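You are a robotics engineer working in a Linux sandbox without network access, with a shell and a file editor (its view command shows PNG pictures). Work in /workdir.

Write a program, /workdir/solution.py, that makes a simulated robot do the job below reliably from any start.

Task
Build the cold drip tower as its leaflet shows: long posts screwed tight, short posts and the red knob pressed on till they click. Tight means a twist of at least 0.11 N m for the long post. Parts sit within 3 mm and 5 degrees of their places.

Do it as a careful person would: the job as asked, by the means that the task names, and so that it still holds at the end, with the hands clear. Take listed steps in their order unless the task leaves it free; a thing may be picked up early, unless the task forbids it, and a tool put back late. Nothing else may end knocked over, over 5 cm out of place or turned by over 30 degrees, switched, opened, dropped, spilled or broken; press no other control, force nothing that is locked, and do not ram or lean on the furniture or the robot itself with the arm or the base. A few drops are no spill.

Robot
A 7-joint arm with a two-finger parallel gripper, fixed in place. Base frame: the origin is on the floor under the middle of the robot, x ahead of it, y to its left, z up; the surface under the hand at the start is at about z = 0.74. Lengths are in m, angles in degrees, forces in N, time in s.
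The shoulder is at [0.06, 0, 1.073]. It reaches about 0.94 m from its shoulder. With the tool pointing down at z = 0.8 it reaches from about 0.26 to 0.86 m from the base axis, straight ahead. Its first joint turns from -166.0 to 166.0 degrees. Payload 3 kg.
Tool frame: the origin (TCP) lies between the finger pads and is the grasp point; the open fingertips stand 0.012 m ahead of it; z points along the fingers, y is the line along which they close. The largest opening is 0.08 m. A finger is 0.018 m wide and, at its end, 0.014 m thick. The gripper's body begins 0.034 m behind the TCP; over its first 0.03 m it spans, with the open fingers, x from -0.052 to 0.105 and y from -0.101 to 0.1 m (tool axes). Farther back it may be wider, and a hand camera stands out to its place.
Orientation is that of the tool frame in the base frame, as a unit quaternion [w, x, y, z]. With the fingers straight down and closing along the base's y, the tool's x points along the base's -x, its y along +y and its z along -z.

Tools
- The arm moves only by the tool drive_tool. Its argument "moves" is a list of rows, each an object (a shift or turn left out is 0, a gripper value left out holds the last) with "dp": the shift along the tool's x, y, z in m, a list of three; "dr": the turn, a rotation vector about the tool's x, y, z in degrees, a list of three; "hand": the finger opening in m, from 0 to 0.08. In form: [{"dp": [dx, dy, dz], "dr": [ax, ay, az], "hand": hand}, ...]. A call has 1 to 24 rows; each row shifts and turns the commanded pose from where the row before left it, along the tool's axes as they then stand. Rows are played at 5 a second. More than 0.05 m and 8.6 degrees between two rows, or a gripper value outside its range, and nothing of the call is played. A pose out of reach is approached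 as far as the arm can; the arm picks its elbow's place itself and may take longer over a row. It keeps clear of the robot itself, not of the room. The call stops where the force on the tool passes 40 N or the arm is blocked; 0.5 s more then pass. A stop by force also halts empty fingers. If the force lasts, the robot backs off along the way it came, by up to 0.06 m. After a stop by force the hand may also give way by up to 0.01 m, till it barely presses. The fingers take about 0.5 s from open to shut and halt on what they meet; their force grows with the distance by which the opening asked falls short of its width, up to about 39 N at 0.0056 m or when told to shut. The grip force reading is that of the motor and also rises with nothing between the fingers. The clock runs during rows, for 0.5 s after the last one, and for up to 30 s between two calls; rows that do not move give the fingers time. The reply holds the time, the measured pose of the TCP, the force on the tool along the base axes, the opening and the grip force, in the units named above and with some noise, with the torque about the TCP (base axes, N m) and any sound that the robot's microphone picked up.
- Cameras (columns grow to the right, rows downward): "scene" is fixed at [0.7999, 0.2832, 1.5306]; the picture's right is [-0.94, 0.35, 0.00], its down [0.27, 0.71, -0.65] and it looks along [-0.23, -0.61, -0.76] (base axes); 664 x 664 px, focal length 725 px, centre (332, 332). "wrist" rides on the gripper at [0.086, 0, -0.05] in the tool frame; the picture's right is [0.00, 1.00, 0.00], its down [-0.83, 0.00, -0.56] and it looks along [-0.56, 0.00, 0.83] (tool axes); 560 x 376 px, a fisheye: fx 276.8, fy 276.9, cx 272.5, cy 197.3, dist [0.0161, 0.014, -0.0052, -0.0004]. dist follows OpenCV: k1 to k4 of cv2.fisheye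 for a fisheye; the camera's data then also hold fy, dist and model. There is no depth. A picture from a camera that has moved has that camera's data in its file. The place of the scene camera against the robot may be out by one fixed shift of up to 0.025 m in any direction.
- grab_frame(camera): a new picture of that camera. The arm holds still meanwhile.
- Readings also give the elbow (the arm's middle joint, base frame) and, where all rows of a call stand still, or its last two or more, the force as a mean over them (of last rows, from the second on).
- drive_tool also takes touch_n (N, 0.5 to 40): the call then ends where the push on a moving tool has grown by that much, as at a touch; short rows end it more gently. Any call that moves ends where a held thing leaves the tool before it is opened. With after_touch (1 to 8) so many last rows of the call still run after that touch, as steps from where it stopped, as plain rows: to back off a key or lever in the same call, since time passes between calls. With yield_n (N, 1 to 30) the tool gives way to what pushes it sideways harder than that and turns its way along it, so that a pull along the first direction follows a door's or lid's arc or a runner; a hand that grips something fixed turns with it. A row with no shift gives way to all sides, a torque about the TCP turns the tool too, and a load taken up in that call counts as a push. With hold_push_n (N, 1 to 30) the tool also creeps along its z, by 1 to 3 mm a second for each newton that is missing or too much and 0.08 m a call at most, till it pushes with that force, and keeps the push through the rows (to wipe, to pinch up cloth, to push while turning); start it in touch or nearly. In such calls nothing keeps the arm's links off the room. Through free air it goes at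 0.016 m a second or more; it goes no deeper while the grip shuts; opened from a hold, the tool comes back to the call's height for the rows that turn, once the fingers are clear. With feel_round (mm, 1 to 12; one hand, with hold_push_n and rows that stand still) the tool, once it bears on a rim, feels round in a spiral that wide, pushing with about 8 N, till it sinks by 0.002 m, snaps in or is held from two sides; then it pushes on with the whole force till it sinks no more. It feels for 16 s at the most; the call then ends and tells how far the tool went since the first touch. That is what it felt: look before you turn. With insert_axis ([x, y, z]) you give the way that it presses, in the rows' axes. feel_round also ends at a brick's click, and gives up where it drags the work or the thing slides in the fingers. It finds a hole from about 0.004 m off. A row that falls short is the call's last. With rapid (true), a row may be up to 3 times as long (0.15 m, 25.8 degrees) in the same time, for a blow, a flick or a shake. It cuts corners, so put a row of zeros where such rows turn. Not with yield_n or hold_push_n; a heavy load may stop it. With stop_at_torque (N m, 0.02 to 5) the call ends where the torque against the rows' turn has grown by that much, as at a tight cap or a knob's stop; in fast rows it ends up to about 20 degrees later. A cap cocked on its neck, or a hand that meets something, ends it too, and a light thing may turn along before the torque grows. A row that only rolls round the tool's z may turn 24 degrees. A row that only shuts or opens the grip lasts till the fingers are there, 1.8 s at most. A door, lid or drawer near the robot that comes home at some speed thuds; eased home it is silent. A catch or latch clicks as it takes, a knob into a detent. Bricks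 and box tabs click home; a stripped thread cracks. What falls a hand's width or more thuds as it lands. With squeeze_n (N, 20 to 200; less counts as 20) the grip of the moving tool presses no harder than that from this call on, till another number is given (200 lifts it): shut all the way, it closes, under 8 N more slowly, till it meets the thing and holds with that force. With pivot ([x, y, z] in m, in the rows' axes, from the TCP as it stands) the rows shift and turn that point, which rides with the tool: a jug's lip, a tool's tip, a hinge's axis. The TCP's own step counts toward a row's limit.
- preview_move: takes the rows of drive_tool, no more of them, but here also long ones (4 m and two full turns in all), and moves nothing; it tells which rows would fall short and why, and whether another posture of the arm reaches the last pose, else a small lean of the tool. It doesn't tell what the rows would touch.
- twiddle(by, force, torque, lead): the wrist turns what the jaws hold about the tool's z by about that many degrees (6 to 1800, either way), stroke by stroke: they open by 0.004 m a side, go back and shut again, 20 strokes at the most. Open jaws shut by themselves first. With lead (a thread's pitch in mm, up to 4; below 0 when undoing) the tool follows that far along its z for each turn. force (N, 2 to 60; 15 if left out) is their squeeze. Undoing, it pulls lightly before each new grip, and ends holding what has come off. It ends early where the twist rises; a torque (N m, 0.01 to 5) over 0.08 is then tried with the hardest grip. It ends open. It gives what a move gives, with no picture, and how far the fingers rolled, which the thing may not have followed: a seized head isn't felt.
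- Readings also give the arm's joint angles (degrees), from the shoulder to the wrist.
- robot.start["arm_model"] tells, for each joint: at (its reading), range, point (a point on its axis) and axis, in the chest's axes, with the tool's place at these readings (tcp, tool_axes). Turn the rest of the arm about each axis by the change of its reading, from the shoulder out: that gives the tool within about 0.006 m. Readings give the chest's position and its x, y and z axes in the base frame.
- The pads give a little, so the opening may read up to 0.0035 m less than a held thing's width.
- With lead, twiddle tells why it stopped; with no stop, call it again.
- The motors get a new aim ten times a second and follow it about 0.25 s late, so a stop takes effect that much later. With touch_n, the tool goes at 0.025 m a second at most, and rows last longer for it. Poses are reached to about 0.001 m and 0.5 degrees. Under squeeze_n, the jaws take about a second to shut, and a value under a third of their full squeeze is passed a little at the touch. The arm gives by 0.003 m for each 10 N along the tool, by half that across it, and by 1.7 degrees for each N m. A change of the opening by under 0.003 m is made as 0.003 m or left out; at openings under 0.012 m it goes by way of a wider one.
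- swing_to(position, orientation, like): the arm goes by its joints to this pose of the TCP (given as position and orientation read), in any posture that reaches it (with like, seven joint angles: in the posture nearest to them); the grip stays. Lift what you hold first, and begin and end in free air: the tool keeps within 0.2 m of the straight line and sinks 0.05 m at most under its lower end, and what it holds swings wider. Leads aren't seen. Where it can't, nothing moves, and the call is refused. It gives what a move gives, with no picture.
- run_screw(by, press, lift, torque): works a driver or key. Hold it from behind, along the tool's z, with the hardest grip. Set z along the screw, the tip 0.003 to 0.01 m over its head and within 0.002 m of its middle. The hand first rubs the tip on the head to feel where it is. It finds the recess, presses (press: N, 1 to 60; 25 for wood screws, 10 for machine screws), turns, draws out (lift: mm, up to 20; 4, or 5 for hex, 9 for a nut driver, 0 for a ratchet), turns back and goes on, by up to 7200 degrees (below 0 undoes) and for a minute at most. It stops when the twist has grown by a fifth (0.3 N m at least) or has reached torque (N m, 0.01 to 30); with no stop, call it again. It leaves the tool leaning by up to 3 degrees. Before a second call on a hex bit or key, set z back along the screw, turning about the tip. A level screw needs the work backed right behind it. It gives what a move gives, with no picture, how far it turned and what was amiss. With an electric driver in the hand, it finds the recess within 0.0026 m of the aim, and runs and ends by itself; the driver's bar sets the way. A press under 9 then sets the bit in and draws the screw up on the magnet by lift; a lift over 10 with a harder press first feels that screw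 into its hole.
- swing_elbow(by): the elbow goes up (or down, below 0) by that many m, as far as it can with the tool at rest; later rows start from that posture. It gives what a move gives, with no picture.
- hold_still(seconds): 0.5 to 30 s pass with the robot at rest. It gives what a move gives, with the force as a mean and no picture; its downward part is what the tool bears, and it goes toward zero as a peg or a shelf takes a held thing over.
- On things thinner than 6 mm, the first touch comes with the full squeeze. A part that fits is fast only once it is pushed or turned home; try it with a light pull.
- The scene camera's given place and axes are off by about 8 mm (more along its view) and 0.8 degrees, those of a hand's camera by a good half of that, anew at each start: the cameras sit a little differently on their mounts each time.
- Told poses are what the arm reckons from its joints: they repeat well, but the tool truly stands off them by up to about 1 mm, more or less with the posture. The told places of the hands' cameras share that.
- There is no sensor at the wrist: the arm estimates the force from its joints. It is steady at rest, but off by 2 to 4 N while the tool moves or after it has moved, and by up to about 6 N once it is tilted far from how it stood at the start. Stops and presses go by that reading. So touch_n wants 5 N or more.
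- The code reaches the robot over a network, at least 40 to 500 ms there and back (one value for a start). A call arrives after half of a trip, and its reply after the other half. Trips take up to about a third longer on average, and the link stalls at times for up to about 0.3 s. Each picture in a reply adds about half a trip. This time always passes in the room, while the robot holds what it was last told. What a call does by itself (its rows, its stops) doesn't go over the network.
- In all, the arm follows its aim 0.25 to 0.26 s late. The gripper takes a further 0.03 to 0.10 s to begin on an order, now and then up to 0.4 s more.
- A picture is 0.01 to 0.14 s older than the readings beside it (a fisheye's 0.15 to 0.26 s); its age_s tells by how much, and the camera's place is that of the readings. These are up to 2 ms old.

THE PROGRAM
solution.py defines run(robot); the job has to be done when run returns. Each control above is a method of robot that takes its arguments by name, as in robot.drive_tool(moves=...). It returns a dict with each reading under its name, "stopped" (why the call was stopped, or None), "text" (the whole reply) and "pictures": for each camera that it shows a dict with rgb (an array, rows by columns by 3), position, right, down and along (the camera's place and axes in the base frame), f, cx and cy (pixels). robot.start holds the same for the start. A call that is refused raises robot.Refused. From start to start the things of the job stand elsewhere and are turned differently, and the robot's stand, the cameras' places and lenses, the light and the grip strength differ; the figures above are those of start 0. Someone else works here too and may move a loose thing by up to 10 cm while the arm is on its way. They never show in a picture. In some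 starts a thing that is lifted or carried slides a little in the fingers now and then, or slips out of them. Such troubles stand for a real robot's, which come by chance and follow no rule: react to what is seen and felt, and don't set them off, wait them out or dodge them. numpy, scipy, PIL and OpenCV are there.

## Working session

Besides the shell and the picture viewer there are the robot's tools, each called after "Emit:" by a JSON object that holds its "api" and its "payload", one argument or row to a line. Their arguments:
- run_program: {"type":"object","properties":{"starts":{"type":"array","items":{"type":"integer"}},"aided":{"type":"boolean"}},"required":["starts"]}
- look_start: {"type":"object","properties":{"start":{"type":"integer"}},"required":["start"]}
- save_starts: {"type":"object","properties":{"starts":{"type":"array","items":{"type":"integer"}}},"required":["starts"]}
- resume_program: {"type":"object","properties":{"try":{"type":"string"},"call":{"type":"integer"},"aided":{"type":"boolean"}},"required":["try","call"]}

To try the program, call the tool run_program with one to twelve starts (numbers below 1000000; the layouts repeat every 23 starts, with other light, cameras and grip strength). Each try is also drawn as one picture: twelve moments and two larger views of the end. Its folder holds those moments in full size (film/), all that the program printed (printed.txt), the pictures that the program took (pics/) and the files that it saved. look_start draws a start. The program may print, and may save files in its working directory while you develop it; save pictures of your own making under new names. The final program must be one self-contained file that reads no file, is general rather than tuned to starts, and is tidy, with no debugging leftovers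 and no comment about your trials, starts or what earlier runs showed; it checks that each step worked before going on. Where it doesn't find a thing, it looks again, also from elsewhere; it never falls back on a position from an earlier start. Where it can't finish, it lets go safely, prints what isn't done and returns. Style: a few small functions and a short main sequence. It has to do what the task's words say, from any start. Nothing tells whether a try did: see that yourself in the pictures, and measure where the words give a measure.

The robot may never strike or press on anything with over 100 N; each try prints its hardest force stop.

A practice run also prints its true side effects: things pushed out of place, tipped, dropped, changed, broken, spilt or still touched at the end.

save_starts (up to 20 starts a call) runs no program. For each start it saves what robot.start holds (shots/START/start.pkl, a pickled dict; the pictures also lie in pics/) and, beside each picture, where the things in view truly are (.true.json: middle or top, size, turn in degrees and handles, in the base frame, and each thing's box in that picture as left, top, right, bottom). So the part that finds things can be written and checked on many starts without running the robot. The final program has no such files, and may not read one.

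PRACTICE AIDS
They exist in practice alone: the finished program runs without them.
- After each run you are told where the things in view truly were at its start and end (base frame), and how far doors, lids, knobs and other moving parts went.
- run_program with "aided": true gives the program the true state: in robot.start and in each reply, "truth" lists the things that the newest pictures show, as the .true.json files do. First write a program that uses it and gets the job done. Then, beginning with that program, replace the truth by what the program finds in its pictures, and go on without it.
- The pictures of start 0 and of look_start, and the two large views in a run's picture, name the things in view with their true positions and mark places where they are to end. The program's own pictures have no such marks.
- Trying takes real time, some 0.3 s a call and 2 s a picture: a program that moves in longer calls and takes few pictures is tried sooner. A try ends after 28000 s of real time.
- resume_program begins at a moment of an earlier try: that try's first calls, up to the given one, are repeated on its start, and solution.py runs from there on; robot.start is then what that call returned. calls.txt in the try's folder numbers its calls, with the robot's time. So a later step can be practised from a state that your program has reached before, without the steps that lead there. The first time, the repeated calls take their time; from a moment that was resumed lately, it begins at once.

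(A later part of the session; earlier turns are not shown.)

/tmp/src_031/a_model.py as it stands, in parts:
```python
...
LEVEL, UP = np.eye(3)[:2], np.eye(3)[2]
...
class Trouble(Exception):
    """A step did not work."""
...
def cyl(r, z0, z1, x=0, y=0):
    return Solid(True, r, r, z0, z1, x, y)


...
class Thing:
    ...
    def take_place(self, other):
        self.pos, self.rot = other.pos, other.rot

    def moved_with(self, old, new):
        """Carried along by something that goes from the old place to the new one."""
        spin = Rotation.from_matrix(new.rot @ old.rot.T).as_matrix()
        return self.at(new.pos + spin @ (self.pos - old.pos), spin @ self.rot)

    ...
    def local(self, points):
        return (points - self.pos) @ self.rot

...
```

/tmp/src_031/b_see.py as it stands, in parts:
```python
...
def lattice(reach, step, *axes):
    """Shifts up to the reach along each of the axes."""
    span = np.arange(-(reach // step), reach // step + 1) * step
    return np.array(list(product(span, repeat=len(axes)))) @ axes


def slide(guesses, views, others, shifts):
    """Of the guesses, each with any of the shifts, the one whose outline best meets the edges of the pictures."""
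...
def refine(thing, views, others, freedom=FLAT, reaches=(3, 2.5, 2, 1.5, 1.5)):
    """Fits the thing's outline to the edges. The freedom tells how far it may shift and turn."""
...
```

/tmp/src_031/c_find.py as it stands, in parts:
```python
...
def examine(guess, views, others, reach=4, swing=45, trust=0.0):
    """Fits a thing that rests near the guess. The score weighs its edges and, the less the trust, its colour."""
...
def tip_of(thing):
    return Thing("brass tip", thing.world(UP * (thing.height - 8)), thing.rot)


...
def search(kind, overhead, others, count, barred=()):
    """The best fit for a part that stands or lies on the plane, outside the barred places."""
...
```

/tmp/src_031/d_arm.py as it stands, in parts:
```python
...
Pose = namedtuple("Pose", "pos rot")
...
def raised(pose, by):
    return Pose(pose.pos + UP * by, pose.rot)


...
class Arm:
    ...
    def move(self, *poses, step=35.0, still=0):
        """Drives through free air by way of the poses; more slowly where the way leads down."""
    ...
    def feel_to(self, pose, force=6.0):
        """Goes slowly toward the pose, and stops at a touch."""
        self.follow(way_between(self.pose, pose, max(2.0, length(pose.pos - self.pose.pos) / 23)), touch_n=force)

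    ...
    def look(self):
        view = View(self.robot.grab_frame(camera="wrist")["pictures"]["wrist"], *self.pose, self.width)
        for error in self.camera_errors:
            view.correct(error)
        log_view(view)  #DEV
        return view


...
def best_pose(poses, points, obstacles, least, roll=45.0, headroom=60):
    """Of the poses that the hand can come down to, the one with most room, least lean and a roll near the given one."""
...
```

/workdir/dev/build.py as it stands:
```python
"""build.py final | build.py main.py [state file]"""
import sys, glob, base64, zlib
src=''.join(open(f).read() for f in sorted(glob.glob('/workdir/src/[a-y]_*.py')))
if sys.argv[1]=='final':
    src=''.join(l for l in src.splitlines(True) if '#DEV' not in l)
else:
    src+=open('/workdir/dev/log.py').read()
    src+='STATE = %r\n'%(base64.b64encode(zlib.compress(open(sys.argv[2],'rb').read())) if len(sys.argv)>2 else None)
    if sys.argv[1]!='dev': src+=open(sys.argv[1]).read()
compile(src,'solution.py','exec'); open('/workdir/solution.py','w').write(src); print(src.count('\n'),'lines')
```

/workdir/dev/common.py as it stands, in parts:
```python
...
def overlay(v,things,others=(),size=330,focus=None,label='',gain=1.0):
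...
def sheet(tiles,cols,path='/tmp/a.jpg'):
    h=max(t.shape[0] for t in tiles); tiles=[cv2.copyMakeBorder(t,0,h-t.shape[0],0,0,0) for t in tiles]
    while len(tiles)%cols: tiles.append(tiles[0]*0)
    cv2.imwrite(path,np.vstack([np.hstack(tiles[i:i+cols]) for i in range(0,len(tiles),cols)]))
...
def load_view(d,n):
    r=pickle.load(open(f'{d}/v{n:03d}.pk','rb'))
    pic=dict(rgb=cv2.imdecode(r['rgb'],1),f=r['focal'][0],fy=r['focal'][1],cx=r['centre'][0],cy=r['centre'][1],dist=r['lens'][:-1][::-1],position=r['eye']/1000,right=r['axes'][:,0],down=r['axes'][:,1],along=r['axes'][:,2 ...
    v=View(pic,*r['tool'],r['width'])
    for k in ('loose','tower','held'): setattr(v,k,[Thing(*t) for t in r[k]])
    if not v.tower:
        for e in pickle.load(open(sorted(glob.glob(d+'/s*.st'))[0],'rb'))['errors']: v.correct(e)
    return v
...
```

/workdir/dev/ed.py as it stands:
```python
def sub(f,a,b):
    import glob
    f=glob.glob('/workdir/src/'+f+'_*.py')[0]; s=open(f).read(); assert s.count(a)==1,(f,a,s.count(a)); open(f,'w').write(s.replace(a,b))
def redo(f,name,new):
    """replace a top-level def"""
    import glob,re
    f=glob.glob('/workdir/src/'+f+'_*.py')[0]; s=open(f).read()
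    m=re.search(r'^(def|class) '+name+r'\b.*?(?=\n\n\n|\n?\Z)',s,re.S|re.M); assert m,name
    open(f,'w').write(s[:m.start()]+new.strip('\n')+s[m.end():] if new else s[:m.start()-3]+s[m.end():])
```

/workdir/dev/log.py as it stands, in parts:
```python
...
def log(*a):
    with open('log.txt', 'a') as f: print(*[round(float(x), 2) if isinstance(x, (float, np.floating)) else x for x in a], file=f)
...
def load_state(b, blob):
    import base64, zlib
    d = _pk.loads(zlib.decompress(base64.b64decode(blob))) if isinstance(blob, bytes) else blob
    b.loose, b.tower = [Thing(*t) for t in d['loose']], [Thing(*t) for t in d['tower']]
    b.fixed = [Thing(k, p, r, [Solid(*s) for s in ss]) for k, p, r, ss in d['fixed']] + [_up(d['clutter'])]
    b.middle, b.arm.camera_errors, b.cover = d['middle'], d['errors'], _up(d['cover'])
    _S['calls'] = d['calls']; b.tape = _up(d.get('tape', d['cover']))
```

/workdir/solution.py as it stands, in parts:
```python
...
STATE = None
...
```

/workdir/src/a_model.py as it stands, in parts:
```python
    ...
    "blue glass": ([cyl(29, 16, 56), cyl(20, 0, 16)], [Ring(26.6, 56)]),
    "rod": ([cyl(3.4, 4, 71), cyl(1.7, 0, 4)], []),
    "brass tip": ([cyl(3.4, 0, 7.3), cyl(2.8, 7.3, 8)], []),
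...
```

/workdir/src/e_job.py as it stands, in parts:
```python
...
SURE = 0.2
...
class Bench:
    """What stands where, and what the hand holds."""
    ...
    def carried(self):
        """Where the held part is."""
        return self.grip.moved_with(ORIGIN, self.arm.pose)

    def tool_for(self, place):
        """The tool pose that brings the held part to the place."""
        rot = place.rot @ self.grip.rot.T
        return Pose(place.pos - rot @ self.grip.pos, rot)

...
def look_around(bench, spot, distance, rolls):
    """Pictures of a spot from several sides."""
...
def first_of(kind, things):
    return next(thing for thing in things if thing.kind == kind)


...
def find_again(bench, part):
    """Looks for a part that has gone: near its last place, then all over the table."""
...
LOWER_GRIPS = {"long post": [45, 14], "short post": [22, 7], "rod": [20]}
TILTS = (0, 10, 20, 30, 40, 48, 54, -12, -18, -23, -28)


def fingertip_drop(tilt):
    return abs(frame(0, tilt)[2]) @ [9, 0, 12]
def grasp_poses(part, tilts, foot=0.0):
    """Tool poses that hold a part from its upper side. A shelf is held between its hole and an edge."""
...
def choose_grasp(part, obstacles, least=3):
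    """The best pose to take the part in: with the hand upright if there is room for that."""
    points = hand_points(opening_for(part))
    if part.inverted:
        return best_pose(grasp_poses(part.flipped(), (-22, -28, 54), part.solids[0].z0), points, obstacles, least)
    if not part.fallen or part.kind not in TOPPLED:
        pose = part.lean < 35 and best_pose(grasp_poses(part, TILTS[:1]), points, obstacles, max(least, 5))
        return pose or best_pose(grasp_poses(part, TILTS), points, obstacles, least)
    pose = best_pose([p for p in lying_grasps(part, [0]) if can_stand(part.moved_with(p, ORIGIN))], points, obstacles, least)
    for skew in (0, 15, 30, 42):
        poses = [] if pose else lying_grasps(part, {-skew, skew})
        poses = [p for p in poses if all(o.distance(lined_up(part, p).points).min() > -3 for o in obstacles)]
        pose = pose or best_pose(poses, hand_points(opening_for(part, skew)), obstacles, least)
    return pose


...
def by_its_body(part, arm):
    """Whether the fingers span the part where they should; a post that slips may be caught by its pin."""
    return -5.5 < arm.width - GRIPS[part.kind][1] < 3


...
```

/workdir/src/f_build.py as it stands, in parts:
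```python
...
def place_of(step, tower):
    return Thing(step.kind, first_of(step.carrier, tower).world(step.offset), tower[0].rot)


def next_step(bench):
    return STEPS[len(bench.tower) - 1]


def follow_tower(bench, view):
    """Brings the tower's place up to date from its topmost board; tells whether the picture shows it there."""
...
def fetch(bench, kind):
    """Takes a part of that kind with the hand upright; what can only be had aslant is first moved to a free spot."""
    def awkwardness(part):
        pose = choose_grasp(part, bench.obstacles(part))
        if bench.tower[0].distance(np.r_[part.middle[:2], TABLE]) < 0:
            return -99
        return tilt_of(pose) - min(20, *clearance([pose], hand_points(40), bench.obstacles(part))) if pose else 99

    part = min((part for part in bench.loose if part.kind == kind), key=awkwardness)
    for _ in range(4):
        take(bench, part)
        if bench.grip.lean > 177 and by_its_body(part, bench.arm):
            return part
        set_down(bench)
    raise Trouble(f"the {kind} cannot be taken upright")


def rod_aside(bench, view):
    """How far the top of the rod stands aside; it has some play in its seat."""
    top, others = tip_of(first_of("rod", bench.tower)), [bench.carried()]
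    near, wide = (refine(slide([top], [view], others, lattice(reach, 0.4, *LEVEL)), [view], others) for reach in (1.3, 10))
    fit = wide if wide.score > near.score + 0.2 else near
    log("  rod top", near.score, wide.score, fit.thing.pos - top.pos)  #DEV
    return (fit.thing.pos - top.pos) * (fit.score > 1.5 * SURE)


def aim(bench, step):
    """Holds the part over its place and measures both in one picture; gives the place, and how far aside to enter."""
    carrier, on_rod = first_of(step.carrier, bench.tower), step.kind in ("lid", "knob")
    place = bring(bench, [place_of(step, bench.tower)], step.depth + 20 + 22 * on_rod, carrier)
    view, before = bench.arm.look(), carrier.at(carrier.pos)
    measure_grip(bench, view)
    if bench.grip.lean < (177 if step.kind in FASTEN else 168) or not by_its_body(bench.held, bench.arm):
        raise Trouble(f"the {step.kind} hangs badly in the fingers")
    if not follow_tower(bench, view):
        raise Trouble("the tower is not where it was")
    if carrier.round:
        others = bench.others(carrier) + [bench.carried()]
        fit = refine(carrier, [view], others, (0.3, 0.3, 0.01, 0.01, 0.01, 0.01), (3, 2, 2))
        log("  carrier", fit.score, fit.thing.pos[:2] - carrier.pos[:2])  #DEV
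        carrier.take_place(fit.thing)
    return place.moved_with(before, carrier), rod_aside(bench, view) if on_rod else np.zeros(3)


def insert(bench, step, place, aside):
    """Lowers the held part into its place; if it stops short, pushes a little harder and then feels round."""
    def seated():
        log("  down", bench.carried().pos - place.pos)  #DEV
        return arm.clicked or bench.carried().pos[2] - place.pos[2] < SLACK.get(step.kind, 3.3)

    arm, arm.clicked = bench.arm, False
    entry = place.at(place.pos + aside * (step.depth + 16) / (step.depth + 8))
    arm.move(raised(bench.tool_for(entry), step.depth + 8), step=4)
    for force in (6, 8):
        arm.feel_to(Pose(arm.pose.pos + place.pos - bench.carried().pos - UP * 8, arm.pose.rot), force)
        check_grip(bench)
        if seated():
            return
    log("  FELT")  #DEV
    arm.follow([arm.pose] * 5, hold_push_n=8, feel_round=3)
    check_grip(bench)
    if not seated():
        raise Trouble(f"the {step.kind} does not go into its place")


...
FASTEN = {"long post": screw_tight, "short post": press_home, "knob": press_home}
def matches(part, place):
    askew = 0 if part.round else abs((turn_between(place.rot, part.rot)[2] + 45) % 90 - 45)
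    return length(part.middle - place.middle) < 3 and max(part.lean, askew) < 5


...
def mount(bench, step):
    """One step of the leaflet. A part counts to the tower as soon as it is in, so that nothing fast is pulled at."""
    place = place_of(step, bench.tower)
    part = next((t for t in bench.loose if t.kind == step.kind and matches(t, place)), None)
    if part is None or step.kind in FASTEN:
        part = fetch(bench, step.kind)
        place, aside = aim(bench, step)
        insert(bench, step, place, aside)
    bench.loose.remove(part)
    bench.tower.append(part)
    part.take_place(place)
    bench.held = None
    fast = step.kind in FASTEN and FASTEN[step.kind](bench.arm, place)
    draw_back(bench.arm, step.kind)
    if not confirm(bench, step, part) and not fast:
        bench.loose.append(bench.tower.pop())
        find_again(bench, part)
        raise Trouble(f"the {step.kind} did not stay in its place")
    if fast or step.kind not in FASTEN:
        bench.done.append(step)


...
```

```bash
cd /workdir/dev && cat common.py | head -40; cat vv.py; python - <<'E'
import pickle,glob,numpy as np
np.set_printoptions(precision=1,suppress=True)
for r,vs in (('034_start413',(95,96,100,101,110,119)),('034_start412',(121,122,126,127,136)),('033_start406',(114,115,119,120,138,139,143))):
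    for n in vs:
        d=pickle.load(open('/workdir/runs/%s/v%03d.pk'%(r,n),'rb'))
        print(r,n,[(k[:5],p[:2]) for k,p,_ in d['tower'] if k in('small shelf','blue glass','rod')],d['tool'][0])
E
```

```text
import sys, glob, pickle, os, time
import numpy as np, cv2
sys.path.insert(0,'/workdir/dev')
np.set_printoptions(suppress=True, linewidth=170, precision=2)
for f in sorted(glob.glob('/workdir/src/[a-y]_*.py')): exec(compile(open(f).read(), f, 'exec'))
NAMES={'drip tower base':'base','cork coaster':'coaster','glass carafe':'carafe','carafe collar':'collar','amber grounds glass':'amber glass','filter disc':'filter','spreader dish':'spreader','blue water glass':'blue glass','valve rod':'rod','water glass lid':'lid','valve knob':'knob'}
def truth_things(T):
    out=[]
    for t in T:
        k=NAMES.get(t['name'],t['name'])
        if k in SHAPES: out.append(Thing(k,np.r_[t['centre'][:2],t['foot_top_z'][0]]*1000,turn(UP*t['yaw'])))
    return out
def raw_views(d):
    vs=[]
    for f in sorted(glob.glob(d+'/0*.pkl')):
        r=pickle.load(open(f,'rb'))
        if 'wrist' not in r['pictures']: continue
        l=r['last']; w,x,y,z=l['orientation']
        v=View(r['pictures']['wrist'],np.array(l['position'])*1000,Rotation.from_quat([x,y,z,w]).as_matrix(),l['grip_width']*1000)
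        v.truth=truth_things(r.get('truth',[])); n=f.split('/')[-1][4:-4].replace('_',' '); v.name=NAMES.get(n,n); vs.append(v)
    return vs
def old_views(d):
    vs=raw_views(d)
    if not os.path.exists(d+'/cal.npy'):
        import crop; crop.load(d)
    mount=(np.mean([(v.hand.pos-v.eye)@v.axes for v in vs],0),Rotation.from_matrix([v.axes.T@v.hand.rot for v in vs]).mean().as_matrix())
    for v in vs: v.correct(np.load(d+'/cal.npy'))
    return vs
def overlay(v,things,others=(),size=330,focus=None,label='',gain=1.0):
    if focus is None: x0,y0,w,h=0,0,560,376; s=size/560
    else:
        uv=v.project(focus.world(np.vstack(focus.curves(v.eye,3)))); c=(uv.max(0)+uv.min(0))/2; w=h=min(560,max(40,(uv.max(0)-uv.min(0)).max()*1.25)); x0,y0=c-w/2; s=size/w
    im=cv2.warpAffine(v.rgb[:,:,::-1].copy(),np.array([[s,0,-x0*s],[0,s,-y0*s]],float),(size,int(round(h*s))),flags=cv2.INTER_CUBIC)
    im=np.clip(im*gain,0,255).astype('u1')
    for t in things:
        own,n=v.outline(t,[o for o in others if o is not t]) if t.kind!='hand' else (np.vstack(t.curves(v.eye,2)),0)
        for p in (v.project(t.world(own))-[x0,y0])*s: cv2.circle(im,(int(p[0]*16),int(p[1]*16)),10,(0,255,0) if t.kind!='collar' else (255,0,255),-1,cv2.LINE_AA,4)
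    cv2.putText(im,label,(3,12),0,.42,(0,0,255),1)
    return im
def sheet(tiles,cols,path='/tmp/a.jpg'):
"""vv.py cols size run:view[r] ..."""
from common import *
tiles=[]
for a in sys.argv[3:]:
    r,ns=a.split(':')
    for n in ns.split(','):
        v=load_view(rundir(r),int(n.rstrip('r'))); T=v.loose+v.tower+v.held
        tiles.append(overlay(v,[] if 'r' in n else v.loose+v.held,T,int(sys.argv[2]),label=r[-7:]+' '+n))
sheet(tiles,int(sys.argv[1]))
034_start413 95 [('small', array([665.3, 101.5]))] [ 666.4  100.6 1019.2]
034_start413 96 [('small', array([665.2, 101.6])), ('blue ', array([665.2, 101.6]))] [ 664.8  100.5 1042.5]
034_start413 100 [('small', array([665.7, 101.7])), ('blue ', array([665.9, 102.2]))] [ 666.3  101.9 1077. ]
034_start413 101 [('small', array([665.5, 101.4])), ('blue ', array([665.9, 102. ])), ('rod', array([665.9, 102. ]))] [ 665.6  102.3 1064.5]
034_start413 110 [('small', array([664.4, 100. ])), ('blue ', array([664.7, 100.5])), ('rod', array([664.7, 100.5]))] [ 664.7   99.9 1070.2]
034_start413 119 [('small', array([664.1, 100.3])), ('blue ', array([665. , 100.1])), ('rod', array([664.4, 100.8]))] [ 666.   100.2 1070.6]
034_start412 121 [('small', array([613.3, -66.4]))] [ 614.2  -65.8 1018.6]
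034_start412 122 [('small', array([613.3, -66.4])), ('blue ', array([613.3, -66.4]))] [ 614.3  -65.1 1042.6]
034_start412 126 [('small', array([613.5, -66.4])), ('blue ', array([614.3, -66. ]))] [ 614.8  -65.4 1078.1]
034_start412 127 [('small', array([613.3, -66.1])), ('blue ', array([614. , -65.8])), ('rod', array([614. , -65.8]))] [ 615.3  -68.8 1060.4]
034_start412 136 [('small', array([613.7, -67.6])), ('blue ', array([614.4, -67.3])), ('rod', array([614.4, -67.3]))] [ 613.5  -67.6 1069.4]
033_start406 114 [('small', array([712. ,  54.3]))] [ 712.    54.7 1017.9]
033_start406 115 [('small', array([711.6,  54.4])), ('blue ', array([711.6,  54.4]))] [ 712.4   54.8 1043.1]
033_start406 119 [('small', array([712. ,  54.2])), ('blue ', array([712.8,  54.5]))] [ 713.8   55.3 1077.1]
033_start406 120 [('small', array([712.,  54.])), ('blue ', array([712.7,  54.3])), ('rod', array([712.7,  54.3]))] [ 712.6   55.1 1064.7]
033_start406 138 [('small', array([712. ,  53.9])), ('blue ', array([712.8,  54.2]))] [ 712.5   54.2 1076.5]
033_start406 139 [('small', array([712.1,  54.2])), ('blue ', array([712.9,  54.6])), ('rod', array([712.9,  54.6]))] [ 712.1   53.4 1064.4]
033_start406 143 [('small', array([710.3,  53.6])), ('blue ', array([711.1,  54.1])), ('rod', array([711.1,  54.1]))] [ 711.3   53.9 1070.5]
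```

```bash
cd /workdir/dev && sed -n 40,70p common.py; python - <<'E'
from common import *
tiles=[]
for r,vs in (('034_start413',(96,100,101)),('033_start406',(138,139,143))):
    for n in vs:
        v=load_view('/workdir/runs/'+r,n); T=v.tower+v.held; b=first_of('small shelf',T); o=[t for t in T if t is not b]
        f=refine(b,[v],o,(2,2,.01,.01,.01,1),(4,3,2,2)); w=examine(b,[v],o,9,9,0.5)
        print(r,n,round(f.score,2),f.thing.pos-b.pos,round(w.score,2),w.thing.pos-b.pos)
        tiles.append(overlay(v,[t.moved_with(b,f.thing) for t in T if t.kind in('small shelf','short post','blue glass')],o,470,b,r[-3:]+' %d'%n,1.5))
sheet(tiles,3)
E
```

```text
def sheet(tiles,cols,path='/tmp/a.jpg'):
    h=max(t.shape[0] for t in tiles); tiles=[cv2.copyMakeBorder(t,0,h-t.shape[0],0,0,0) for t in tiles]
    while len(tiles)%cols: tiles.append(tiles[0]*0)
    cv2.imwrite(path,np.vstack([np.hstack(tiles[i:i+cols]) for i in range(0,len(tiles),cols)]))
def dims(kind,obs):
    """obs: list of (thing, view, others). Regress radius/height corrections per curve."""
    t=obs[0][0]; labels=[f'ring r{r.r} z{r.z}' for r in t.rings]; cen=[(r.x,r.y,True) for r in t.rings]
    for s in t.solids:
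        if s.round: labels+=[f'circ r{s.hx} z{s.z0}',f'circ r{s.hx} z{s.z1}',f'side r{s.hx}',f'side r{s.hx}']; cen+=[(s.x,s.y,True)]*4
        else: labels+=[f'sq {s.hx} z{s.z0}']*4+[f'sq {s.hx} z{s.z1}']*4; cen+=[(s.x,s.y,False)]*8
    cen=np.array(cen,float); rows={}
    for t,v,others in obs:
        own,n=v.outline(t,others,1.5)
        if not len(own): continue
        ids=v.ids; uv=v.project(t.world(own)); off,cl=v.edge_offsets(uv,n,3)
        rad=own[:,:2]-cen[ids,:2]; sq=np.sign(rad)*(abs(rad)>=abs(rad).max(1)[:,None]); rad=np.where(cen[ids,2:]>0,rad/length(rad)[:,None],sq)
        J=[((v.project(t.world(own+d*.1))-uv)*n).sum(1)*10 for d in (np.c_[rad,rad[:,0]*0],UP,np.c_[np.sign(cen[ids,:2]),rad[:,0]*0])]
        for i,r in zip(ids,np.c_[J[0],J[1],J[2],off,cl]): rows.setdefault(labels[i],[]).append(r)
    for l,r in rows.items():
        r=np.array(r); x=np.zeros(3)
        if len(r)<12: continue
        for it in range(15):
            w=r[:,4]/(1+((r[:,3]-r[:,:3]@x)/max(.4,2-it*.3))**2); x=np.linalg.solve(r[:,:3].T*w@r[:,:3]+np.eye(3)*.5,r[:,:3].T@(w*r[:,3]))
        print(f'   {kind:12s} {l:18s} n={len(r):5d} dr={x[0]:5.2f} dz={x[1]:5.2f} dpos={x[2]:5.2f} support={np.mean(r[:,4]*np.exp(-(r[:,3]-r[:,:3]@x)**2)):.2f}')
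def all_truth(vs):
    T=[]
    for v in vs[::-1]:
        for t in v.truth:
            if not any(length(t.pos-u.pos)<3 or (t.kind==u.kind and 'post' not in t.kind) for u in T): T.append(t)
    return T
def surveyed(d):
034_start413 96 0.61 [0.47 0.09 0.  ] 0.6 [0.43 0.08 0.  ]
034_start413 100 0.59 [-0.17 -0.25 -0.  ] 0.6 [-0.19 -0.19 -0.  ]
034_start413 101 0.65 [-1.12 -1.45  0.  ] 0.65 [-1.13 -1.45 -0.  ]
033_start406 138 0.61 [0.13 0.25 0.  ] 0.62 [0.1  0.27 0.  ]
033_start406 139 0.65 [-1.77 -0.57  0.  ] 0.65 [-1.77 -0.59  0.  ]
033_start406 143 0.65 [ 0.12 -0.35  0.  ] 0.65 [ 0.12 -0.36  0.  ]
```

View /tmp/a.jpg

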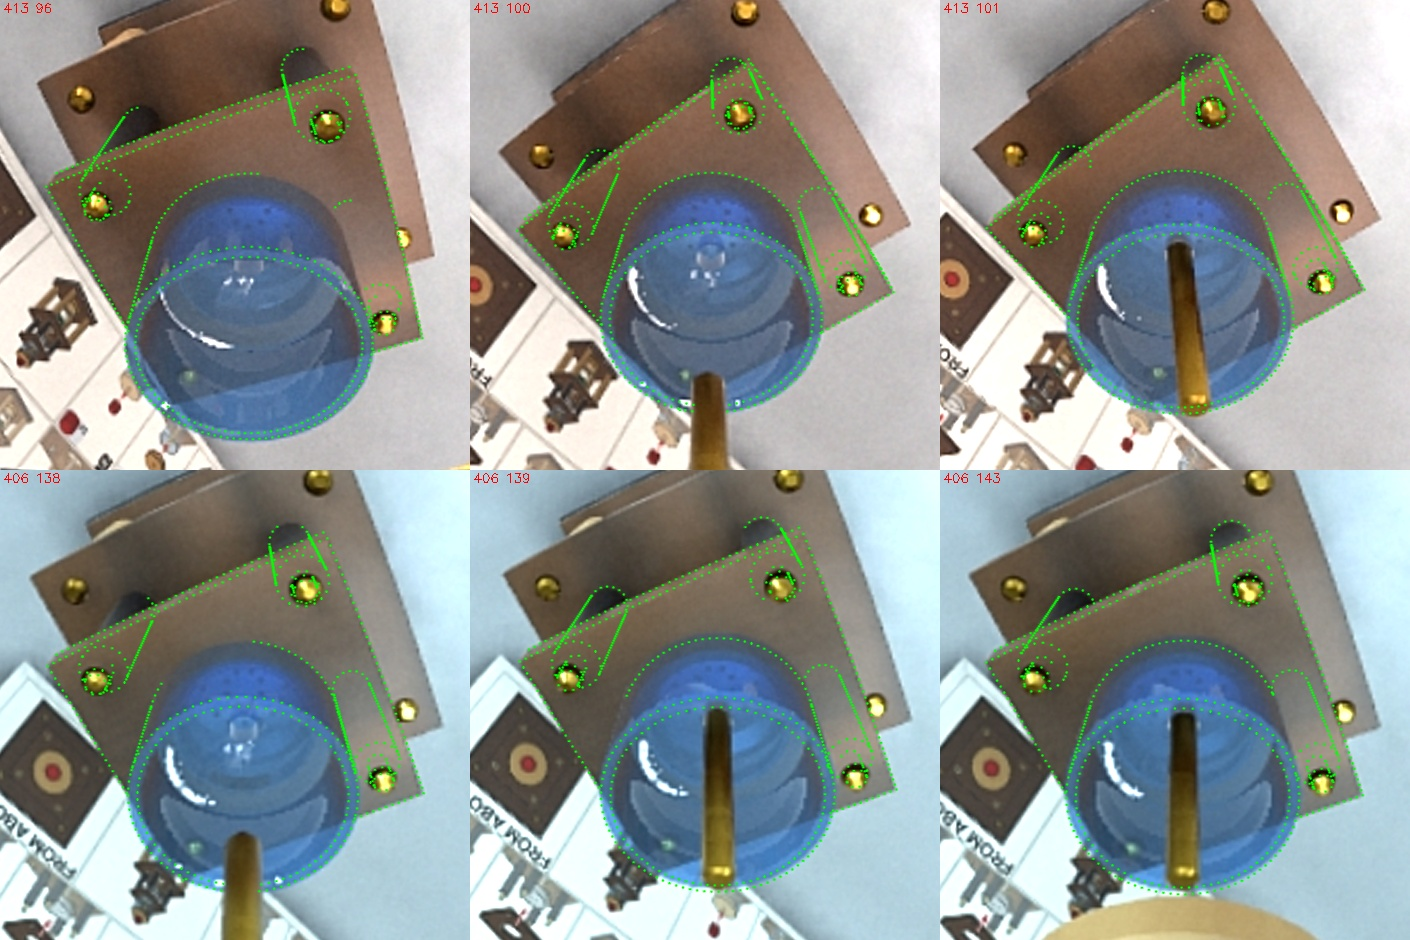

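```bash
cd /workdir/dev && cat > rodlean.py <<'E'
from common import *
import re
np.set_printoptions(precision=1)
for f in sorted(glob.glob('/workdir/runs/029*/log.txt')+glob.glob('/workdir/runs/03[0-4]*/log.txt')):
    s=open(f).read(); m=re.search(r'STATE call \d+ rod(.*?)== STATE',s,re.S)
    if not m or 'placed' not in m[1]: continue
    s=m[1]; d=f[:-8]
    at,sh=[int(re.findall(r'view (\d+)\n  %s'%k,s)[-1]) for k in('at','shut')]
    aimv=int(re.findall(r'view (\d+)\n  (?:grip|SLID)',s)[-1])
    va,vs,vg,vc=[load_view(d,n) for n in(at,sh,aimv,aimv+1)]
    rod=first_of('rod',va.loose); st=first_of('stand',va.loose); R=va.hand.rot; out=[]
    for v in(va,vs):
        t=refine(rod,[v],[st],(1.5,1.5,.05,2,2,.01),(5,4,3,2,2)).thing; out+=[((tip_of(t).pos-t.pos)@R)[:2]]
    free=t.moved_with(vs.hand,vg.hand); free=refine(free,[vg],[],(1.5,1.5,.05,2,2,.01),(5,4,3,2,2)).thing; R=vg.hand.rot
    def gl(v):
        g=first_of('blue glass',v.tower); return refine(g,[v],[t for t in v.tower+v.held if t is not g],(2,2,.01,.01,.01,.01),(6,5,4,3,2,2)).thing.pos
    print(d[-12:],'lean at/shut',*out,'aim',((tip_of(free).pos-free.pos)@R)[:2],'foot err',((free.pos-vg.held[0].pos)@R)[:2],'in tool',vg.hand.local(free.pos)[:2],'glass moved',((gl(vc)-gl(vg))@R)[:2])
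E
python rodlean.py
```

```text
029_start230 lean at/shut [0.  1.1] [0.6 1.2] aim [1.2 0.4] foot err [-1.3  0. ] in tool [-1.2  0.8] glass moved [-0.4 -0. ]
029_start233 lean at/shut [-0.6  0.2] [ 0.4 -0.2] aim [1.3 0.3] foot err [-2.3 -0.3] in tool [-1.3 -0.5] glass moved [-1.1 -0.1]
029_start234 lean at/shut [0.1 0.3] [0.4 1. ] aim [1.4 0.7] foot err [-1.5 -0.5] in tool [ 0.6 -0.9] glass moved [-0.5  0.1]
029_start235 lean at/shut [-0.5  0.7] [0.1 1.1] aim [1.3 0.2] foot err [-2.3 -0.1] in tool [-1.4 -0.2] glass moved [-1.   0.1]
029_start237 lean at/shut [-1.2  0.1] [0.4 0.7] aim [1.5 0.1] foot err [-2.7  0.5] in tool [-2.   0.6] glass moved [-0.7  0.4]
029_start248 lean at/shut [-1.   0.4] [-0.1 -0. ] aim [ 1.3 -0.7] foot err [-1.5  0.3] in tool [-1.4  0.6] glass moved [-0.4 -0.1]
030_start234 lean at/shut [0.1 0.1] [0.5 0.5] aim [1.9 0.5] foot err [-1.6 -0.3] in tool [-0.5 -0.7] glass moved [-1.1 -0.2]
030_start248 lean at/shut [-1.9  0.9] [-0.8  0.6] aim [0.7 0.8] foot err [-1.3 -0.3] in tool [-0.3 -0.1] glass moved [-1.1  0.3]
030_start251 lean at/shut [-0.8 -0.2] [0.2 0.2] aim [ 1.1 -0.1] foot err [-2.5 -0.4] in tool [-2.   0.2] glass moved [-0.3 -0.2]
030_start252 lean at/shut [-1.6  0.7] [0.4 1.1] aim [1.3 0.3] foot err [-1.9  0.2] in tool [-0.9 -0.1] glass moved [-1.   0.6]
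031_start248 lean at/shut [-0.7  0.2] [-0.3  0.2] aim [ 1.2 -0.2] foot err [-0.5  0. ] in tool [-1.1  0.3] glass moved [-0.5  0.1]
031_start300 lean at/shut [-0.5  0.7] [0.1 0.5] aim [ 1.3 -0.1] foot err [-0.9  0.3] in tool [0.7 0.3] glass moved [-0.5 -0. ]
031_start302 lean at/shut [-0.9 -0.1] [-1.  -0.5] aim [1.2 0.4] foot err [-2.  -0.6] in tool [-2.  -0.7] glass moved [-0.7 -0.3]
031_start303 lean at/shut [-1.2 -0.3] [0.  0.3] aim [ 0.6 -0.1] foot err [-2. -0.] in tool [-0.7  0.7] glass moved [-1. -0.]
031_start304 lean at/shut [-0.8  0.9] [-0.2  0.5] aim [0.8 0.1] foot err [-1.9  0.2] in tool [-1.6  0.2] glass moved [-0.5  0.1]
032_start301 lean at/shut [-0.5  0.6] [0.2 1. ] aim [1.3 0. ] foot err [-2.  -0.3] in tool [-0.9 -0.1] glass moved [-0.6 -0.1]
032_start400 lean at/shut [-0.7  0.4] [0.2 1.3] aim [1.4 0.5] foot err [-1.6 -0. ] in tool [-1.   0.2] glass moved [-1.   0.4]
032_start401 lean at/shut [-0.8 -0.5] [-0.5 -0.1] aim [0.9 0.1] foot err [-1.9 -0.6] in tool [-1.6 -0.6] glass moved [-1.  -0.2]
032_start402 lean at/shut [-0.9 -0.3] [-0.3  1. ] aim [1.1 0.4] foot err [-2.1 -0.5] in tool [ 0.3 -0.3] glass moved [-1.2  0.1]
032_start403 lean at/shut [-1.3  0.4] [-0.9 -0.4] aim [1. 0.] foot err [-1.5  0.3] in tool [-0.7  0.1] glass moved [-0.5  0.1]
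032_start404 lean at/shut [-1.  -0.3] [-0.5 -0.8] aim [-0.8 -0.6] foot err [-1.6 -0.5] in tool [-0.6  0.1] glass moved [ 0.2 -0.9]
033_start406 lean at/shut [-0.2  1. ] [ 0.3 -0.5] aim [1.  0.4] foot err [-1.  -0.4] in tool [-0.3 -0.5] glass moved [-0.1 -0.1]
033_start407 lean at/shut [-1.3 -0.2] [-1.1  0.7] aim [0.9 0.3] foot err [-1.8 -0.5] in tool [-0.3 -0.8] glass moved [-0.7 -0.7]
033_start408 lean at/shut [-0.6  0.5] [-0.3  0.8] aim [1.4 0.2] foot err [-1.3  0. ] in tool [-1.2  0.4] glass moved [-0.6  0. ]
033_start409 lean at/shut [-0.7  0.4] [-0.   0.2] aim [1.6 0.1] foot err [-1.3  0.4] in tool [-0.6  0.5] glass moved [-0.  -0.2]
033_start410 lean at/shut [-0.  -0.1] [-0.   0.6] aim [ 1.2 -0.2] foot err [-1.8  0.6] in tool [-1.8  0.7] glass moved [-0.2 -0.3]
034_start411 lean at/shut [-0.8  0.6] [-0.1  0.2] aim [ 0.7 -0. ] foot err [-1.9  0.1] in tool [-0.7  0.6] glass moved [-0.7 -0.3]
034_start412 lean at/shut [-0.2  0. ] [ 0.  -0.5] aim [2.1 0.2] foot err [-2.5  0.1] in tool [-2.  -0.2] glass moved [ 2.5 -1.6]
034_start413 lean at/shut [-0.3  0.5] [-0.1  1.1] aim [1.3 0.1] foot err [-1.6 -0.4] in tool [-1.3 -0.1] glass moved [ 2.3 -0.7]
034_start414 lean at/shut [-0.5  0.8] [0.4 2.4] aim [1.2 0.9] foot err [-1.9 -0.1] in tool [-1.   0.2] glass moved [-1.3 -0.3]
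034_start415 lean at/shut [-0.9  0. ] [0. 1.] aim [-0.6 -0.3] foot err [-1.3  0.3] in tool [-0.4  0.4] glass moved [-0.7  0.5]
034_start417 lean at/shut [-0.   0.8] [ 0.1 -0.3] aim [ 1.1 -0.2] foot err [-2.3  0.3] in tool [-1.7  0.4] glass moved [-1.5  0.5]
```

```bash
cd /workdir && cat > dev/m27.py <<'E'
def run(robot):
    bench = Bench(robot); load_state(bench, STATE); arm = bench.arm; step = next_step(bench)
    fetch(bench, 'rod'); glass = first_of('blue glass', bench.tower); last = None
    for off in [(0, 0), (0.8, 0), (1.6, 0), (-0.8, 0), (2.4, 0), (-1.6, 0), (0.8, 1), (0.8, -1), (0.8, 2), (0.8, -2), (3.2, 0), (-2.4, 0), (0, 0), (0.8, 0), (0, 0), (0.8, 0), None]:
        place, aside = aim(bench, step); R = arm.pose.rot
        if last: print(last[0], 'down %.1f' % last[2], 'F', last[3], 'glass moved', ((glass.pos - last[1]) @ R)[:2], 'grip', bench.grip.pos)
        if off is None: break
        g0 = glass.pos.copy(); place = place.at(place.pos + R @ np.r_[off, 0])
        arm.move(raised(bench.tool_for(place), step.depth + 8), step=4)
        arm.feel_to(Pose(arm.pose.pos + place.pos - bench.carried().pos - UP * 8, arm.pose.rot), 6)
        last = off, g0, arm.pose.pos[2], np.array(arm.reply['wrist_force']) @ R
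        arm.look(); arm.move(raised(arm.pose, 60), step=8)
E
python dev/build.py dev/m27.py runs/034_start413/s342.st
```

```text
1862 lines
```

Emit:
{"api": "resume_program", "payload": {
  "try": "034_start413",
  "call": 342
}}

```text
start 413: the program ran to its end; ended at 1131 s after 109 calls; force stops 0; side effects: dt valve is still touched; picture: runs/040_start413/film.png
truly, at the start (base frame, m): drip tower base middle [0.665, 0.1, 0.758], turned -91.0 degrees; cork coaster middle [0.558, 0.539, 0.744], turned 88.0 degrees; glass carafe middle [0.453, 0.232, 0.77], turned 109.0 degrees; carafe collar middle [0.453, 0.448, 0.748], turned -53.0 degrees; large shelf middle [0.642, -0.067, 0.75], turned 75.0 degrees; amber grounds glass middle [0.364, 0.386, 0.768], turned 64.0 degrees; filter disc middle [0.56, 0.385, 0.761], turned -155.0 degrees; spreader dish middle [0.697, 0.378, 0.747], turned -50.0 degrees; small shelf middle [0.736, 0.258, 0.745], turned -75.0 degrees; blue water glass middle [0.603, 0.246, 0.768], turned 100.0 degrees; valve rod middle [0.575, -0.191, 0.781], turned -84.0 degrees; water glass lid middle [0.84, -0.233, 0.747], turned 23.0 degrees; long post middle [0.799, -0.021, 0.799], turned 117.0 degrees; long post middle [0.813, -0.076, 0.799], turned 57.0 degrees; long post middle [0.712, -0.186, 0.799], turned 103.0 degrees; long post middle [0.782, -0.161, 0.799], turned 64.0 degrees
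truly, at the end (base frame, m): drip tower base middle [0.664, 0.1, 0.758], turned -91.0 degrees; cork coaster middle [0.666, 0.1, 0.766], turned 57.0 degrees; glass carafe middle [0.666, 0.1, 0.8], turned 92.0 degrees; large shelf middle [0.665, 0.101, 0.878], turned 89.0 degrees; amber grounds glass middle [0.666, 0.101, 0.885], turned 14.0 degrees; spreader dish middle [0.666, 0.101, 0.915], turned -66.0 degrees; small shelf middle [0.666, 0.1, 0.946], turned 179.0 degrees; blue water glass middle [0.666, 0.1, 0.963], turned -140.0 degrees; valve rod middle [0.667, 0.102, 1.046], turned -52.0 degrees; water glass lid middle [0.84, -0.233, 0.747], turned 23.0 degrees; long post middle [0.717, 0.15, 0.822], turned 109.0 degrees; long post middle [0.612, 0.05, 0.822], turned 74.0 degrees; long post middle [0.615, 0.152, 0.822], turned 136.0 degrees; long post middle [0.714, 0.048, 0.822], turned 83.0 degrees; short post middle [0.633, 0.134, 0.916], turned -151.0 degrees; short post middle [0.698, 0.067, 0.916], turned 144.0 degrees
(0, 0) down 1005.0 F [ 1.8 -0.9  0.2] glass moved [-0.4 -0.5] grip [ 0.3  0.2 65.3]
(0.8, 0) down 1005.2 F [ 0.4 -1.2 -0.1] glass moved [-0.2 -0.3] grip [ 0.4  0.5 65.4]
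(1.6, 0) down 1005.0 F [-0.6 -3.2 -0.2] glass moved [ 0.1 -0.4] grip [ 0.4  0.3 64.9]
(-0.8, 0) down 1005.1 F [ 0.4 -1.8  1.1] glass moved [-0.6  0.1] grip [ 0.4  0.7 65.3]
(2.4, 0) down 1004.7 F [-0.2 -2.5 -0.5] glass moved [ 2.9 -0.2] grip [ 0.4  0.6 65.3]
(-1.6, 0) down 1004.9 F [-0.4 -1.2 -1.2] glass moved [-1.1 -0.7] grip [ 0.5  0.6 65.3]
(0.8, 1) down 1004.8 F [-1.7 -1.7 -0.2] glass moved [0.7 0.4] grip [ 0.5  0.4 64.9]
(0.8, -1) down 1004.7 F [-0.7 -0.7  0.8] glass moved [ 0.2 -0.2] grip [ 0.6  0.5 65.1]
(0.8, 2) down 1004.6 F [-0.3 -2.1 -1.2] glass moved [0.5 0.6] grip [ 0.6  0.5 64.7]
(0.8, -2) down 1004.6 F [ 1.4 -0.6  0.7] glass moved [ 0.2 -1.3] grip [ 0.6  0.6 64.4]
(3.2, 0) down 1004.7 F [ 0.4 -0.4  0.2] glass moved [0.4 0.5] grip [ 0.6  0.5 64.7]
(-2.4, 0) down 1004.4 F [ 0.  -1.5  1.2] glass moved [-1.8 -0. ] grip [ 0.7  0.4 64.5]
(0, 0) down 1004.4 F [-0.2 -0.5 -0.4] glass moved [-0.3  0.8] grip [ 0.7  0.3 64.6]
(0.8, 0) down 1004.4 F [-0.4 -3.4 -2.2] glass moved [0.2 0.1] grip [ 0.7  0.4 64.5]
(0, 0) down 1004.2 F [-1.8 -2.6  0.4] glass moved [0.1 0.1] grip [ 0.7  0.7 64.7]
(0.8, 0) down 1004.4 F [0.6 0.1 0. ] glass moved [ 0.2 -0.8] grip [ 0.8  0.5 64.5]
```

```bash
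cd /workdir && cp -r src /tmp/src_034 && python - <<'E'
import sys; sys.path.insert(0,'dev')
from ed import *
sub('a','''"rod": ([cyl(3.4, 4, 71), cyl(1.7, 0, 4)], []),''','''"rod": ([cyl(3.4, 4, 70.3), cyl(2.8, 70.3, 71), cyl(1.7, 0, 4)], []),''')
sub('e','''TILTS = (0, 10, 20, 30, 40, 48, 54, -12, -18, -23, -28)
''','''TILTS = (0, 10, 20, 30, 40, 48, 54, -12, -18, -23, -28)
# The hand's tilt for mounting a part. A short post that is gripped dead straight can jolt against the table.
SLANT = Counter({"short post": 8})
''')
sub('e','''best_pose(grasp_poses(part, TILTS[:1]), points, obstacles, max(least, 5))''','''best_pose(grasp_poses(part, [SLANT[part.kind]]), points, obstacles, max(least, 5))''')
sub('f','''if bench.grip.lean > 177 and by_its_body''','''if bench.grip.lean > 177 - SLANT[kind] and by_its_body''')
sub('f','''    if bench.grip.lean < (177 if step.kind in FASTEN else 168) or not by_its_body(bench.held, bench.arm):
''','''    allowed = 3 + SLANT[step.kind] if step.kind in FASTEN else 12
    if bench.grip.lean < 180 - allowed or not by_its_body(bench.held, bench.arm):
''')
redo('f','rod_aside','''def check_rod(bench):
    """Measures the rod from two sides. If it leans too much to take the lid, it has to be put in afresh."""
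    rod = bench.tower[-1]
    views = look_around(bench, rod.middle, 150, (0, 90))
    follow_tower(bench, views[-1])
    fit = refine(rod, views, [], (2, 2, 0.1, 3, 3, 0.01), (7, 7, 5, 4, 3, 2, 2))
    log("  rod", fit.score, fit.thing.pos - rod.pos, tip_of(fit.thing).pos - tip_of(rod).pos, fit.thing.lean)  #DEV
    if fit.score < 2 * SURE or fit.thing.lean > 1.6:
        bench.done.pop()
        bench.loose.append(bench.tower.pop())
        find_again(bench, rod)
        raise Trouble("the rod leans")
    rod.take_place(fit.thing)


def rod_top(bench, view):
    """Where the top of the rod is; it has some play."""
    top, others = tip_of(first_of("rod", bench.tower)), [bench.carried()]
    fit = refine(slide([top], [view], others, lattice(1.3, 0.4, *LEVEL)), [view], others)
    log("  rod top", fit.score, fit.thing.pos - top.pos)  #DEV
    return fit.thing.pos if fit.score > 1.5 * SURE else top.pos
''')
sub('f','''    return place.moved_with(before, carrier), rod_aside(bench, view) if on_rod else np.zeros(3)
''','''    place = place.moved_with(before, carrier)
    return place, (rod_top(bench, view) - place.pos) * [1, 1, 0] if on_rod else np.zeros(3)
''')
sub('f','''hold_push_n=8, feel_round=3)''','''hold_push_n=8, feel_round=3, insert_axis=(-arm.pose.rot[2]).tolist())''')
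sub('f','''    place = place_of(step, bench.tower)
    part = next((t for t in bench.loose if t.kind == step.kind and matches(t, place)), None)
    if part is None or step.kind in FASTEN:
''','''    if step.kind == "lid":
        check_rod(bench)
    place = place_of(step, bench.tower)
    part = next((t for t in bench.loose if t.kind == step.kind and matches(t, place)), None)
    if part is None or step.kind in (*FASTEN, "rod"):
''')
E
cd dev && python rodlean.py | awk 'NR%4==0' | cut -c1-110; cd .. ; python dev/build.py dev runs/034_start413/s361.st
```

```text
029_start235 lean at/shut [-1.5 -0.4] [-0.5  0.5] aim [0.6 0. ] foot err [-2.2 -0. ] in tool [-1.2 -0.1] glass
030_start248 lean at/shut [-2.3  1.3] [-1.6 -0.7] aim [-0.1 -0. ] foot err [-1.2 -0.1] in tool [-0.3  0.1] gla
031_start300 lean at/shut [-1.   0.1] [-0.5 -0.2] aim [ 0.8 -0.1] foot err [-0.8  0.4] in tool [0.8 0.3] glass
032_start301 lean at/shut [-1.9  0. ] [-0.4  0.7] aim [ 0.7 -0.1] foot err [-2.  -0.3] in tool [-0.9 -0.1] gla
032_start403 lean at/shut [-1.7 -0.4] [-1.6 -0.5] aim [ 0.1 -0.1] foot err [-1.5  0.4] in tool [-0.6  0.1] gla
033_start408 lean at/shut [-1.2  0.4] [-0.8 -0.5] aim [-0.3 -0. ] foot err [-1.3  0.1] in tool [-1.1  0.4] gla
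034_start412 lean at/shut [-2.1 -0.1] [-0.6  0.8] aim [1.4 0.1] foot err [-2.5  0.1] in tool [-1.9 -0.2] glass
034_start417 lean at/shut [-0.7  0.1] [-0.5  0.1] aim [ 0.5 -0.1] foot err [-2.1  0.3] in tool [-1.6  0.4] gla
1870 lines
```

Emit:
{"api": "resume_program", "payload": {
  "try": "034_start413",
  "call": 361
}}

```text
start 413: the program ran to its end; ended at 1177 s after 116 calls; force stops 0; side effects: none; picture: runs/041_start413/film.png
truly, at the start (base frame, m): drip tower base middle [0.665, 0.1, 0.758], turned -91.0 degrees; cork coaster middle [0.558, 0.539, 0.744], turned 88.0 degrees; glass carafe middle [0.453, 0.232, 0.77], turned 109.0 degrees; carafe collar middle [0.453, 0.448, 0.748], turned -53.0 degrees; large shelf middle [0.642, -0.067, 0.75], turned 75.0 degrees; amber grounds glass middle [0.364, 0.386, 0.768], turned 64.0 degrees; filter disc middle [0.56, 0.385, 0.761], turned -155.0 degrees; spreader dish middle [0.697, 0.378, 0.747], turned -50.0 degrees; small shelf middle [0.736, 0.258, 0.745], turned -75.0 degrees; blue water glass middle [0.603, 0.246, 0.768], turned 100.0 degrees; valve rod middle [0.575, -0.191, 0.781], turned -84.0 degrees; water glass lid middle [0.84, -0.233, 0.747], turned 23.0 degrees; long post middle [0.799, -0.021, 0.799], turned 117.0 degrees; long post middle [0.813, -0.076, 0.799], turned 57.0 degrees; long post middle [0.712, -0.186, 0.799], turned 103.0 degrees; long post middle [0.782, -0.161, 0.799], turned 64.0 degrees
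truly, at the end (base frame, m): drip tower base middle [0.664, 0.1, 0.758], turned -91.0 degrees; cork coaster middle [0.665, 0.1, 0.766], turned 57.0 degrees; glass carafe middle [0.666, 0.1, 0.8], turned 93.0 degrees; large shelf middle [0.664, 0.1, 0.878], turned 89.0 degrees; amber grounds glass middle [0.663, 0.099, 0.885], turned 15.0 degrees; spreader dish middle [0.663, 0.1, 0.915], turned -56.0 degrees; small shelf middle [0.665, 0.1, 0.946], turned 179.0 degrees; blue water glass middle [0.665, 0.099, 0.963], turned -138.0 degrees; water glass lid middle [0.666, 0.098, 0.992], turned 51.0 degrees; long post middle [0.716, 0.15, 0.822], turned 109.0 degrees; long post middle [0.612, 0.05, 0.822], turned 74.0 degrees; long post middle [0.615, 0.152, 0.822], turned 139.0 degrees; long post middle [0.714, 0.048, 0.822], turned 84.0 degrees; short post middle [0.632, 0.133, 0.916], turned -151.0 degrees; short post middle [0.696, 0.066, 0.916], turned 145.0 degrees; short post middle [0.63, 0.067, 0.916], turned 87.0 degrees
A mishap: the rod leans.
The tower is built.
```

```bash
cd /workdir && grep -vE "^    #" runs/041_start413/log.txt | awk '/view/{v=$2;next} {print "v"v, $0}' | cut -c1-110 | head -64
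```

```text
v == STATE call 361 lid real 35
v1   tower 0.66 [0.1 0.3] -0.31
v1   rod 0.43 [-0.3  0.4  0.1] [ 3.6  0.5 -0.1] 3.6
v4   AGAIN rod [(0, 0.24, array([625.,  39., 781.]), 0), (1, 0.39, array([ 736.,  125., 1027.]), 112), (2, 0.1
v7   CLOSER 0.46 [666.8 104.7 974.9] 12
v7   TROUBLE the rod leans
v7 == STATE call 380 rod real 73
v7 take rod [  10.4  618.1 1004.7   73.3    1.     0.1] 1.4
v8   seen 0.6 [-2.2  0.1 -0. ]
v9   at [-0.2  0.4  0.2] 0.42 [-0.5  0.  -0. ]
v10   shut 0.47 [ 0.5 -0.2 -0. ]
v10 bring [-20.3 548.9 812.7  48.7  -7.9   9.5] 99.0
v11   SLID 0.47 0.49 0.44 [-0.3  0.6  2.3]
v11   down [0.4 0.8 2.9]
v12   set 0.47 [1.5 2.3 0. ]
v12 take rod [-20.1 549.2 812.   45.   -0.   -0. ] 34.0
v13   seen 0.51 [ 0.1 -0.3  0. ]
v14   at [ 0.1 -1.   0.4] 0.4 [-0.   0.1 -0. ]
v15   shut 0.37 [ 0.1  0.  -0. ]
v15 bring [   9.4  613.7 1005.7   44.2   -0.3    0.2] 42.61
v16   grip 0.44 0.44 0.3 [ 0.4 -0.3  0.9]
v16   tower 0.61 [-0.2 -0.4] 0.13
v16   carrier 0.55 [-0.3 -0.3]
v16   down [-0.1 -0.6  0.6]
v17   tower 0.64 [-0.2  0.1] 0.02
v17   placed 0.72 [-0.1 -0.7  0. ] 0.1
v17 == STATE call 417 lid real 143
v19   tower 0.67 [0.5 0.3] -0.18
v19   rod 0.69 [-0.7 -0.9  0. ] [-0.1 -0.9  0. ] 0.54
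v19 take lid [-16.6 812.8 759.5  45.6  -8.5   8.5] 99.0
v20   seen 0.69 [ 0.1  0.2 -0. ]
v21   at [-0.  -0.2 -0.2] 0.5 [-0.7  0.1  0.1]
v22   shut 0.51 [-0.9  0.8  0.2]
v22   spot room 151.2
v22 bring [-16.  744.9 759.3  45.1  -8.2   8.7] 99.0
v23   grip 0.52 0.52 0.4 [ 0.1 -0.1  0.3]
v23   down [ 0.4 -0.3  0.2]
v24   set 0.69 [-0.2 -0.3 -0. ]
v24 take lid [-16.  744.8 759.5  45.   -0.   -0. ] 88.27
v25   seen 0.69 [-0.1  0.1 -0. ]
v26   at [-0.   0.4 -0.3] 0.58 [-0.2 -0.3  0. ]
v27   shut 0.56 [-0.8  1.  -0. ]
v27 bring [   9.3  613.3 1003.4   48.2   -0.1    0.1] 28.38
v28   grip 0.52 0.52 0.5 [ 0.4 -0.1 -0.2]
v28   tower 0.68 [-0.5 -0.2] 0.18
v28   carrier 0.55 [ 0.1 -0.3]
v28   rod top 0.55 [ 0.2  0.2 -0. ]
v28   down [0.3 0.  0. ]
v29   tower 0.65 [0.1 0.1] 0.0
v29   placed 0.7 [ 0.2 -0.3 -0.1] 0.16
v29 == STATE call 457 knob real 207
v29 take knob [ -1.1 437.8 755.   45.    0.    0. ] 55.11
v30   seen 0.71 [ 0.4  0.4 -0. ]
v31   at [-0.  -0.6 -0.1] 0.73 [-0.9  0.1 -0. ]
v32   shut 0.75 [-0.9  0.4 -0. ]
v32 bring [   9.2  612.  1015.9   48.5    0.4    0.2] 4.72
v33   grip 0.71 0.71 0.54 [ 0.2 -0.2 -0.2]
v33   tower 0.67 [ 0.2 -0.2] -0.04
v33   carrier 0.42 [0.  0.1]
v33   rod top 0.39 [-0.2  0.3  0. ]
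v33   down [0.7 1.2 1.9]
v34   tower 0.66 [-0.1  0.1] -0.03
v34   placed 0.69 [1.5 0.1 0.1] 0.04
v34 == STATE call 476 end real 255
```

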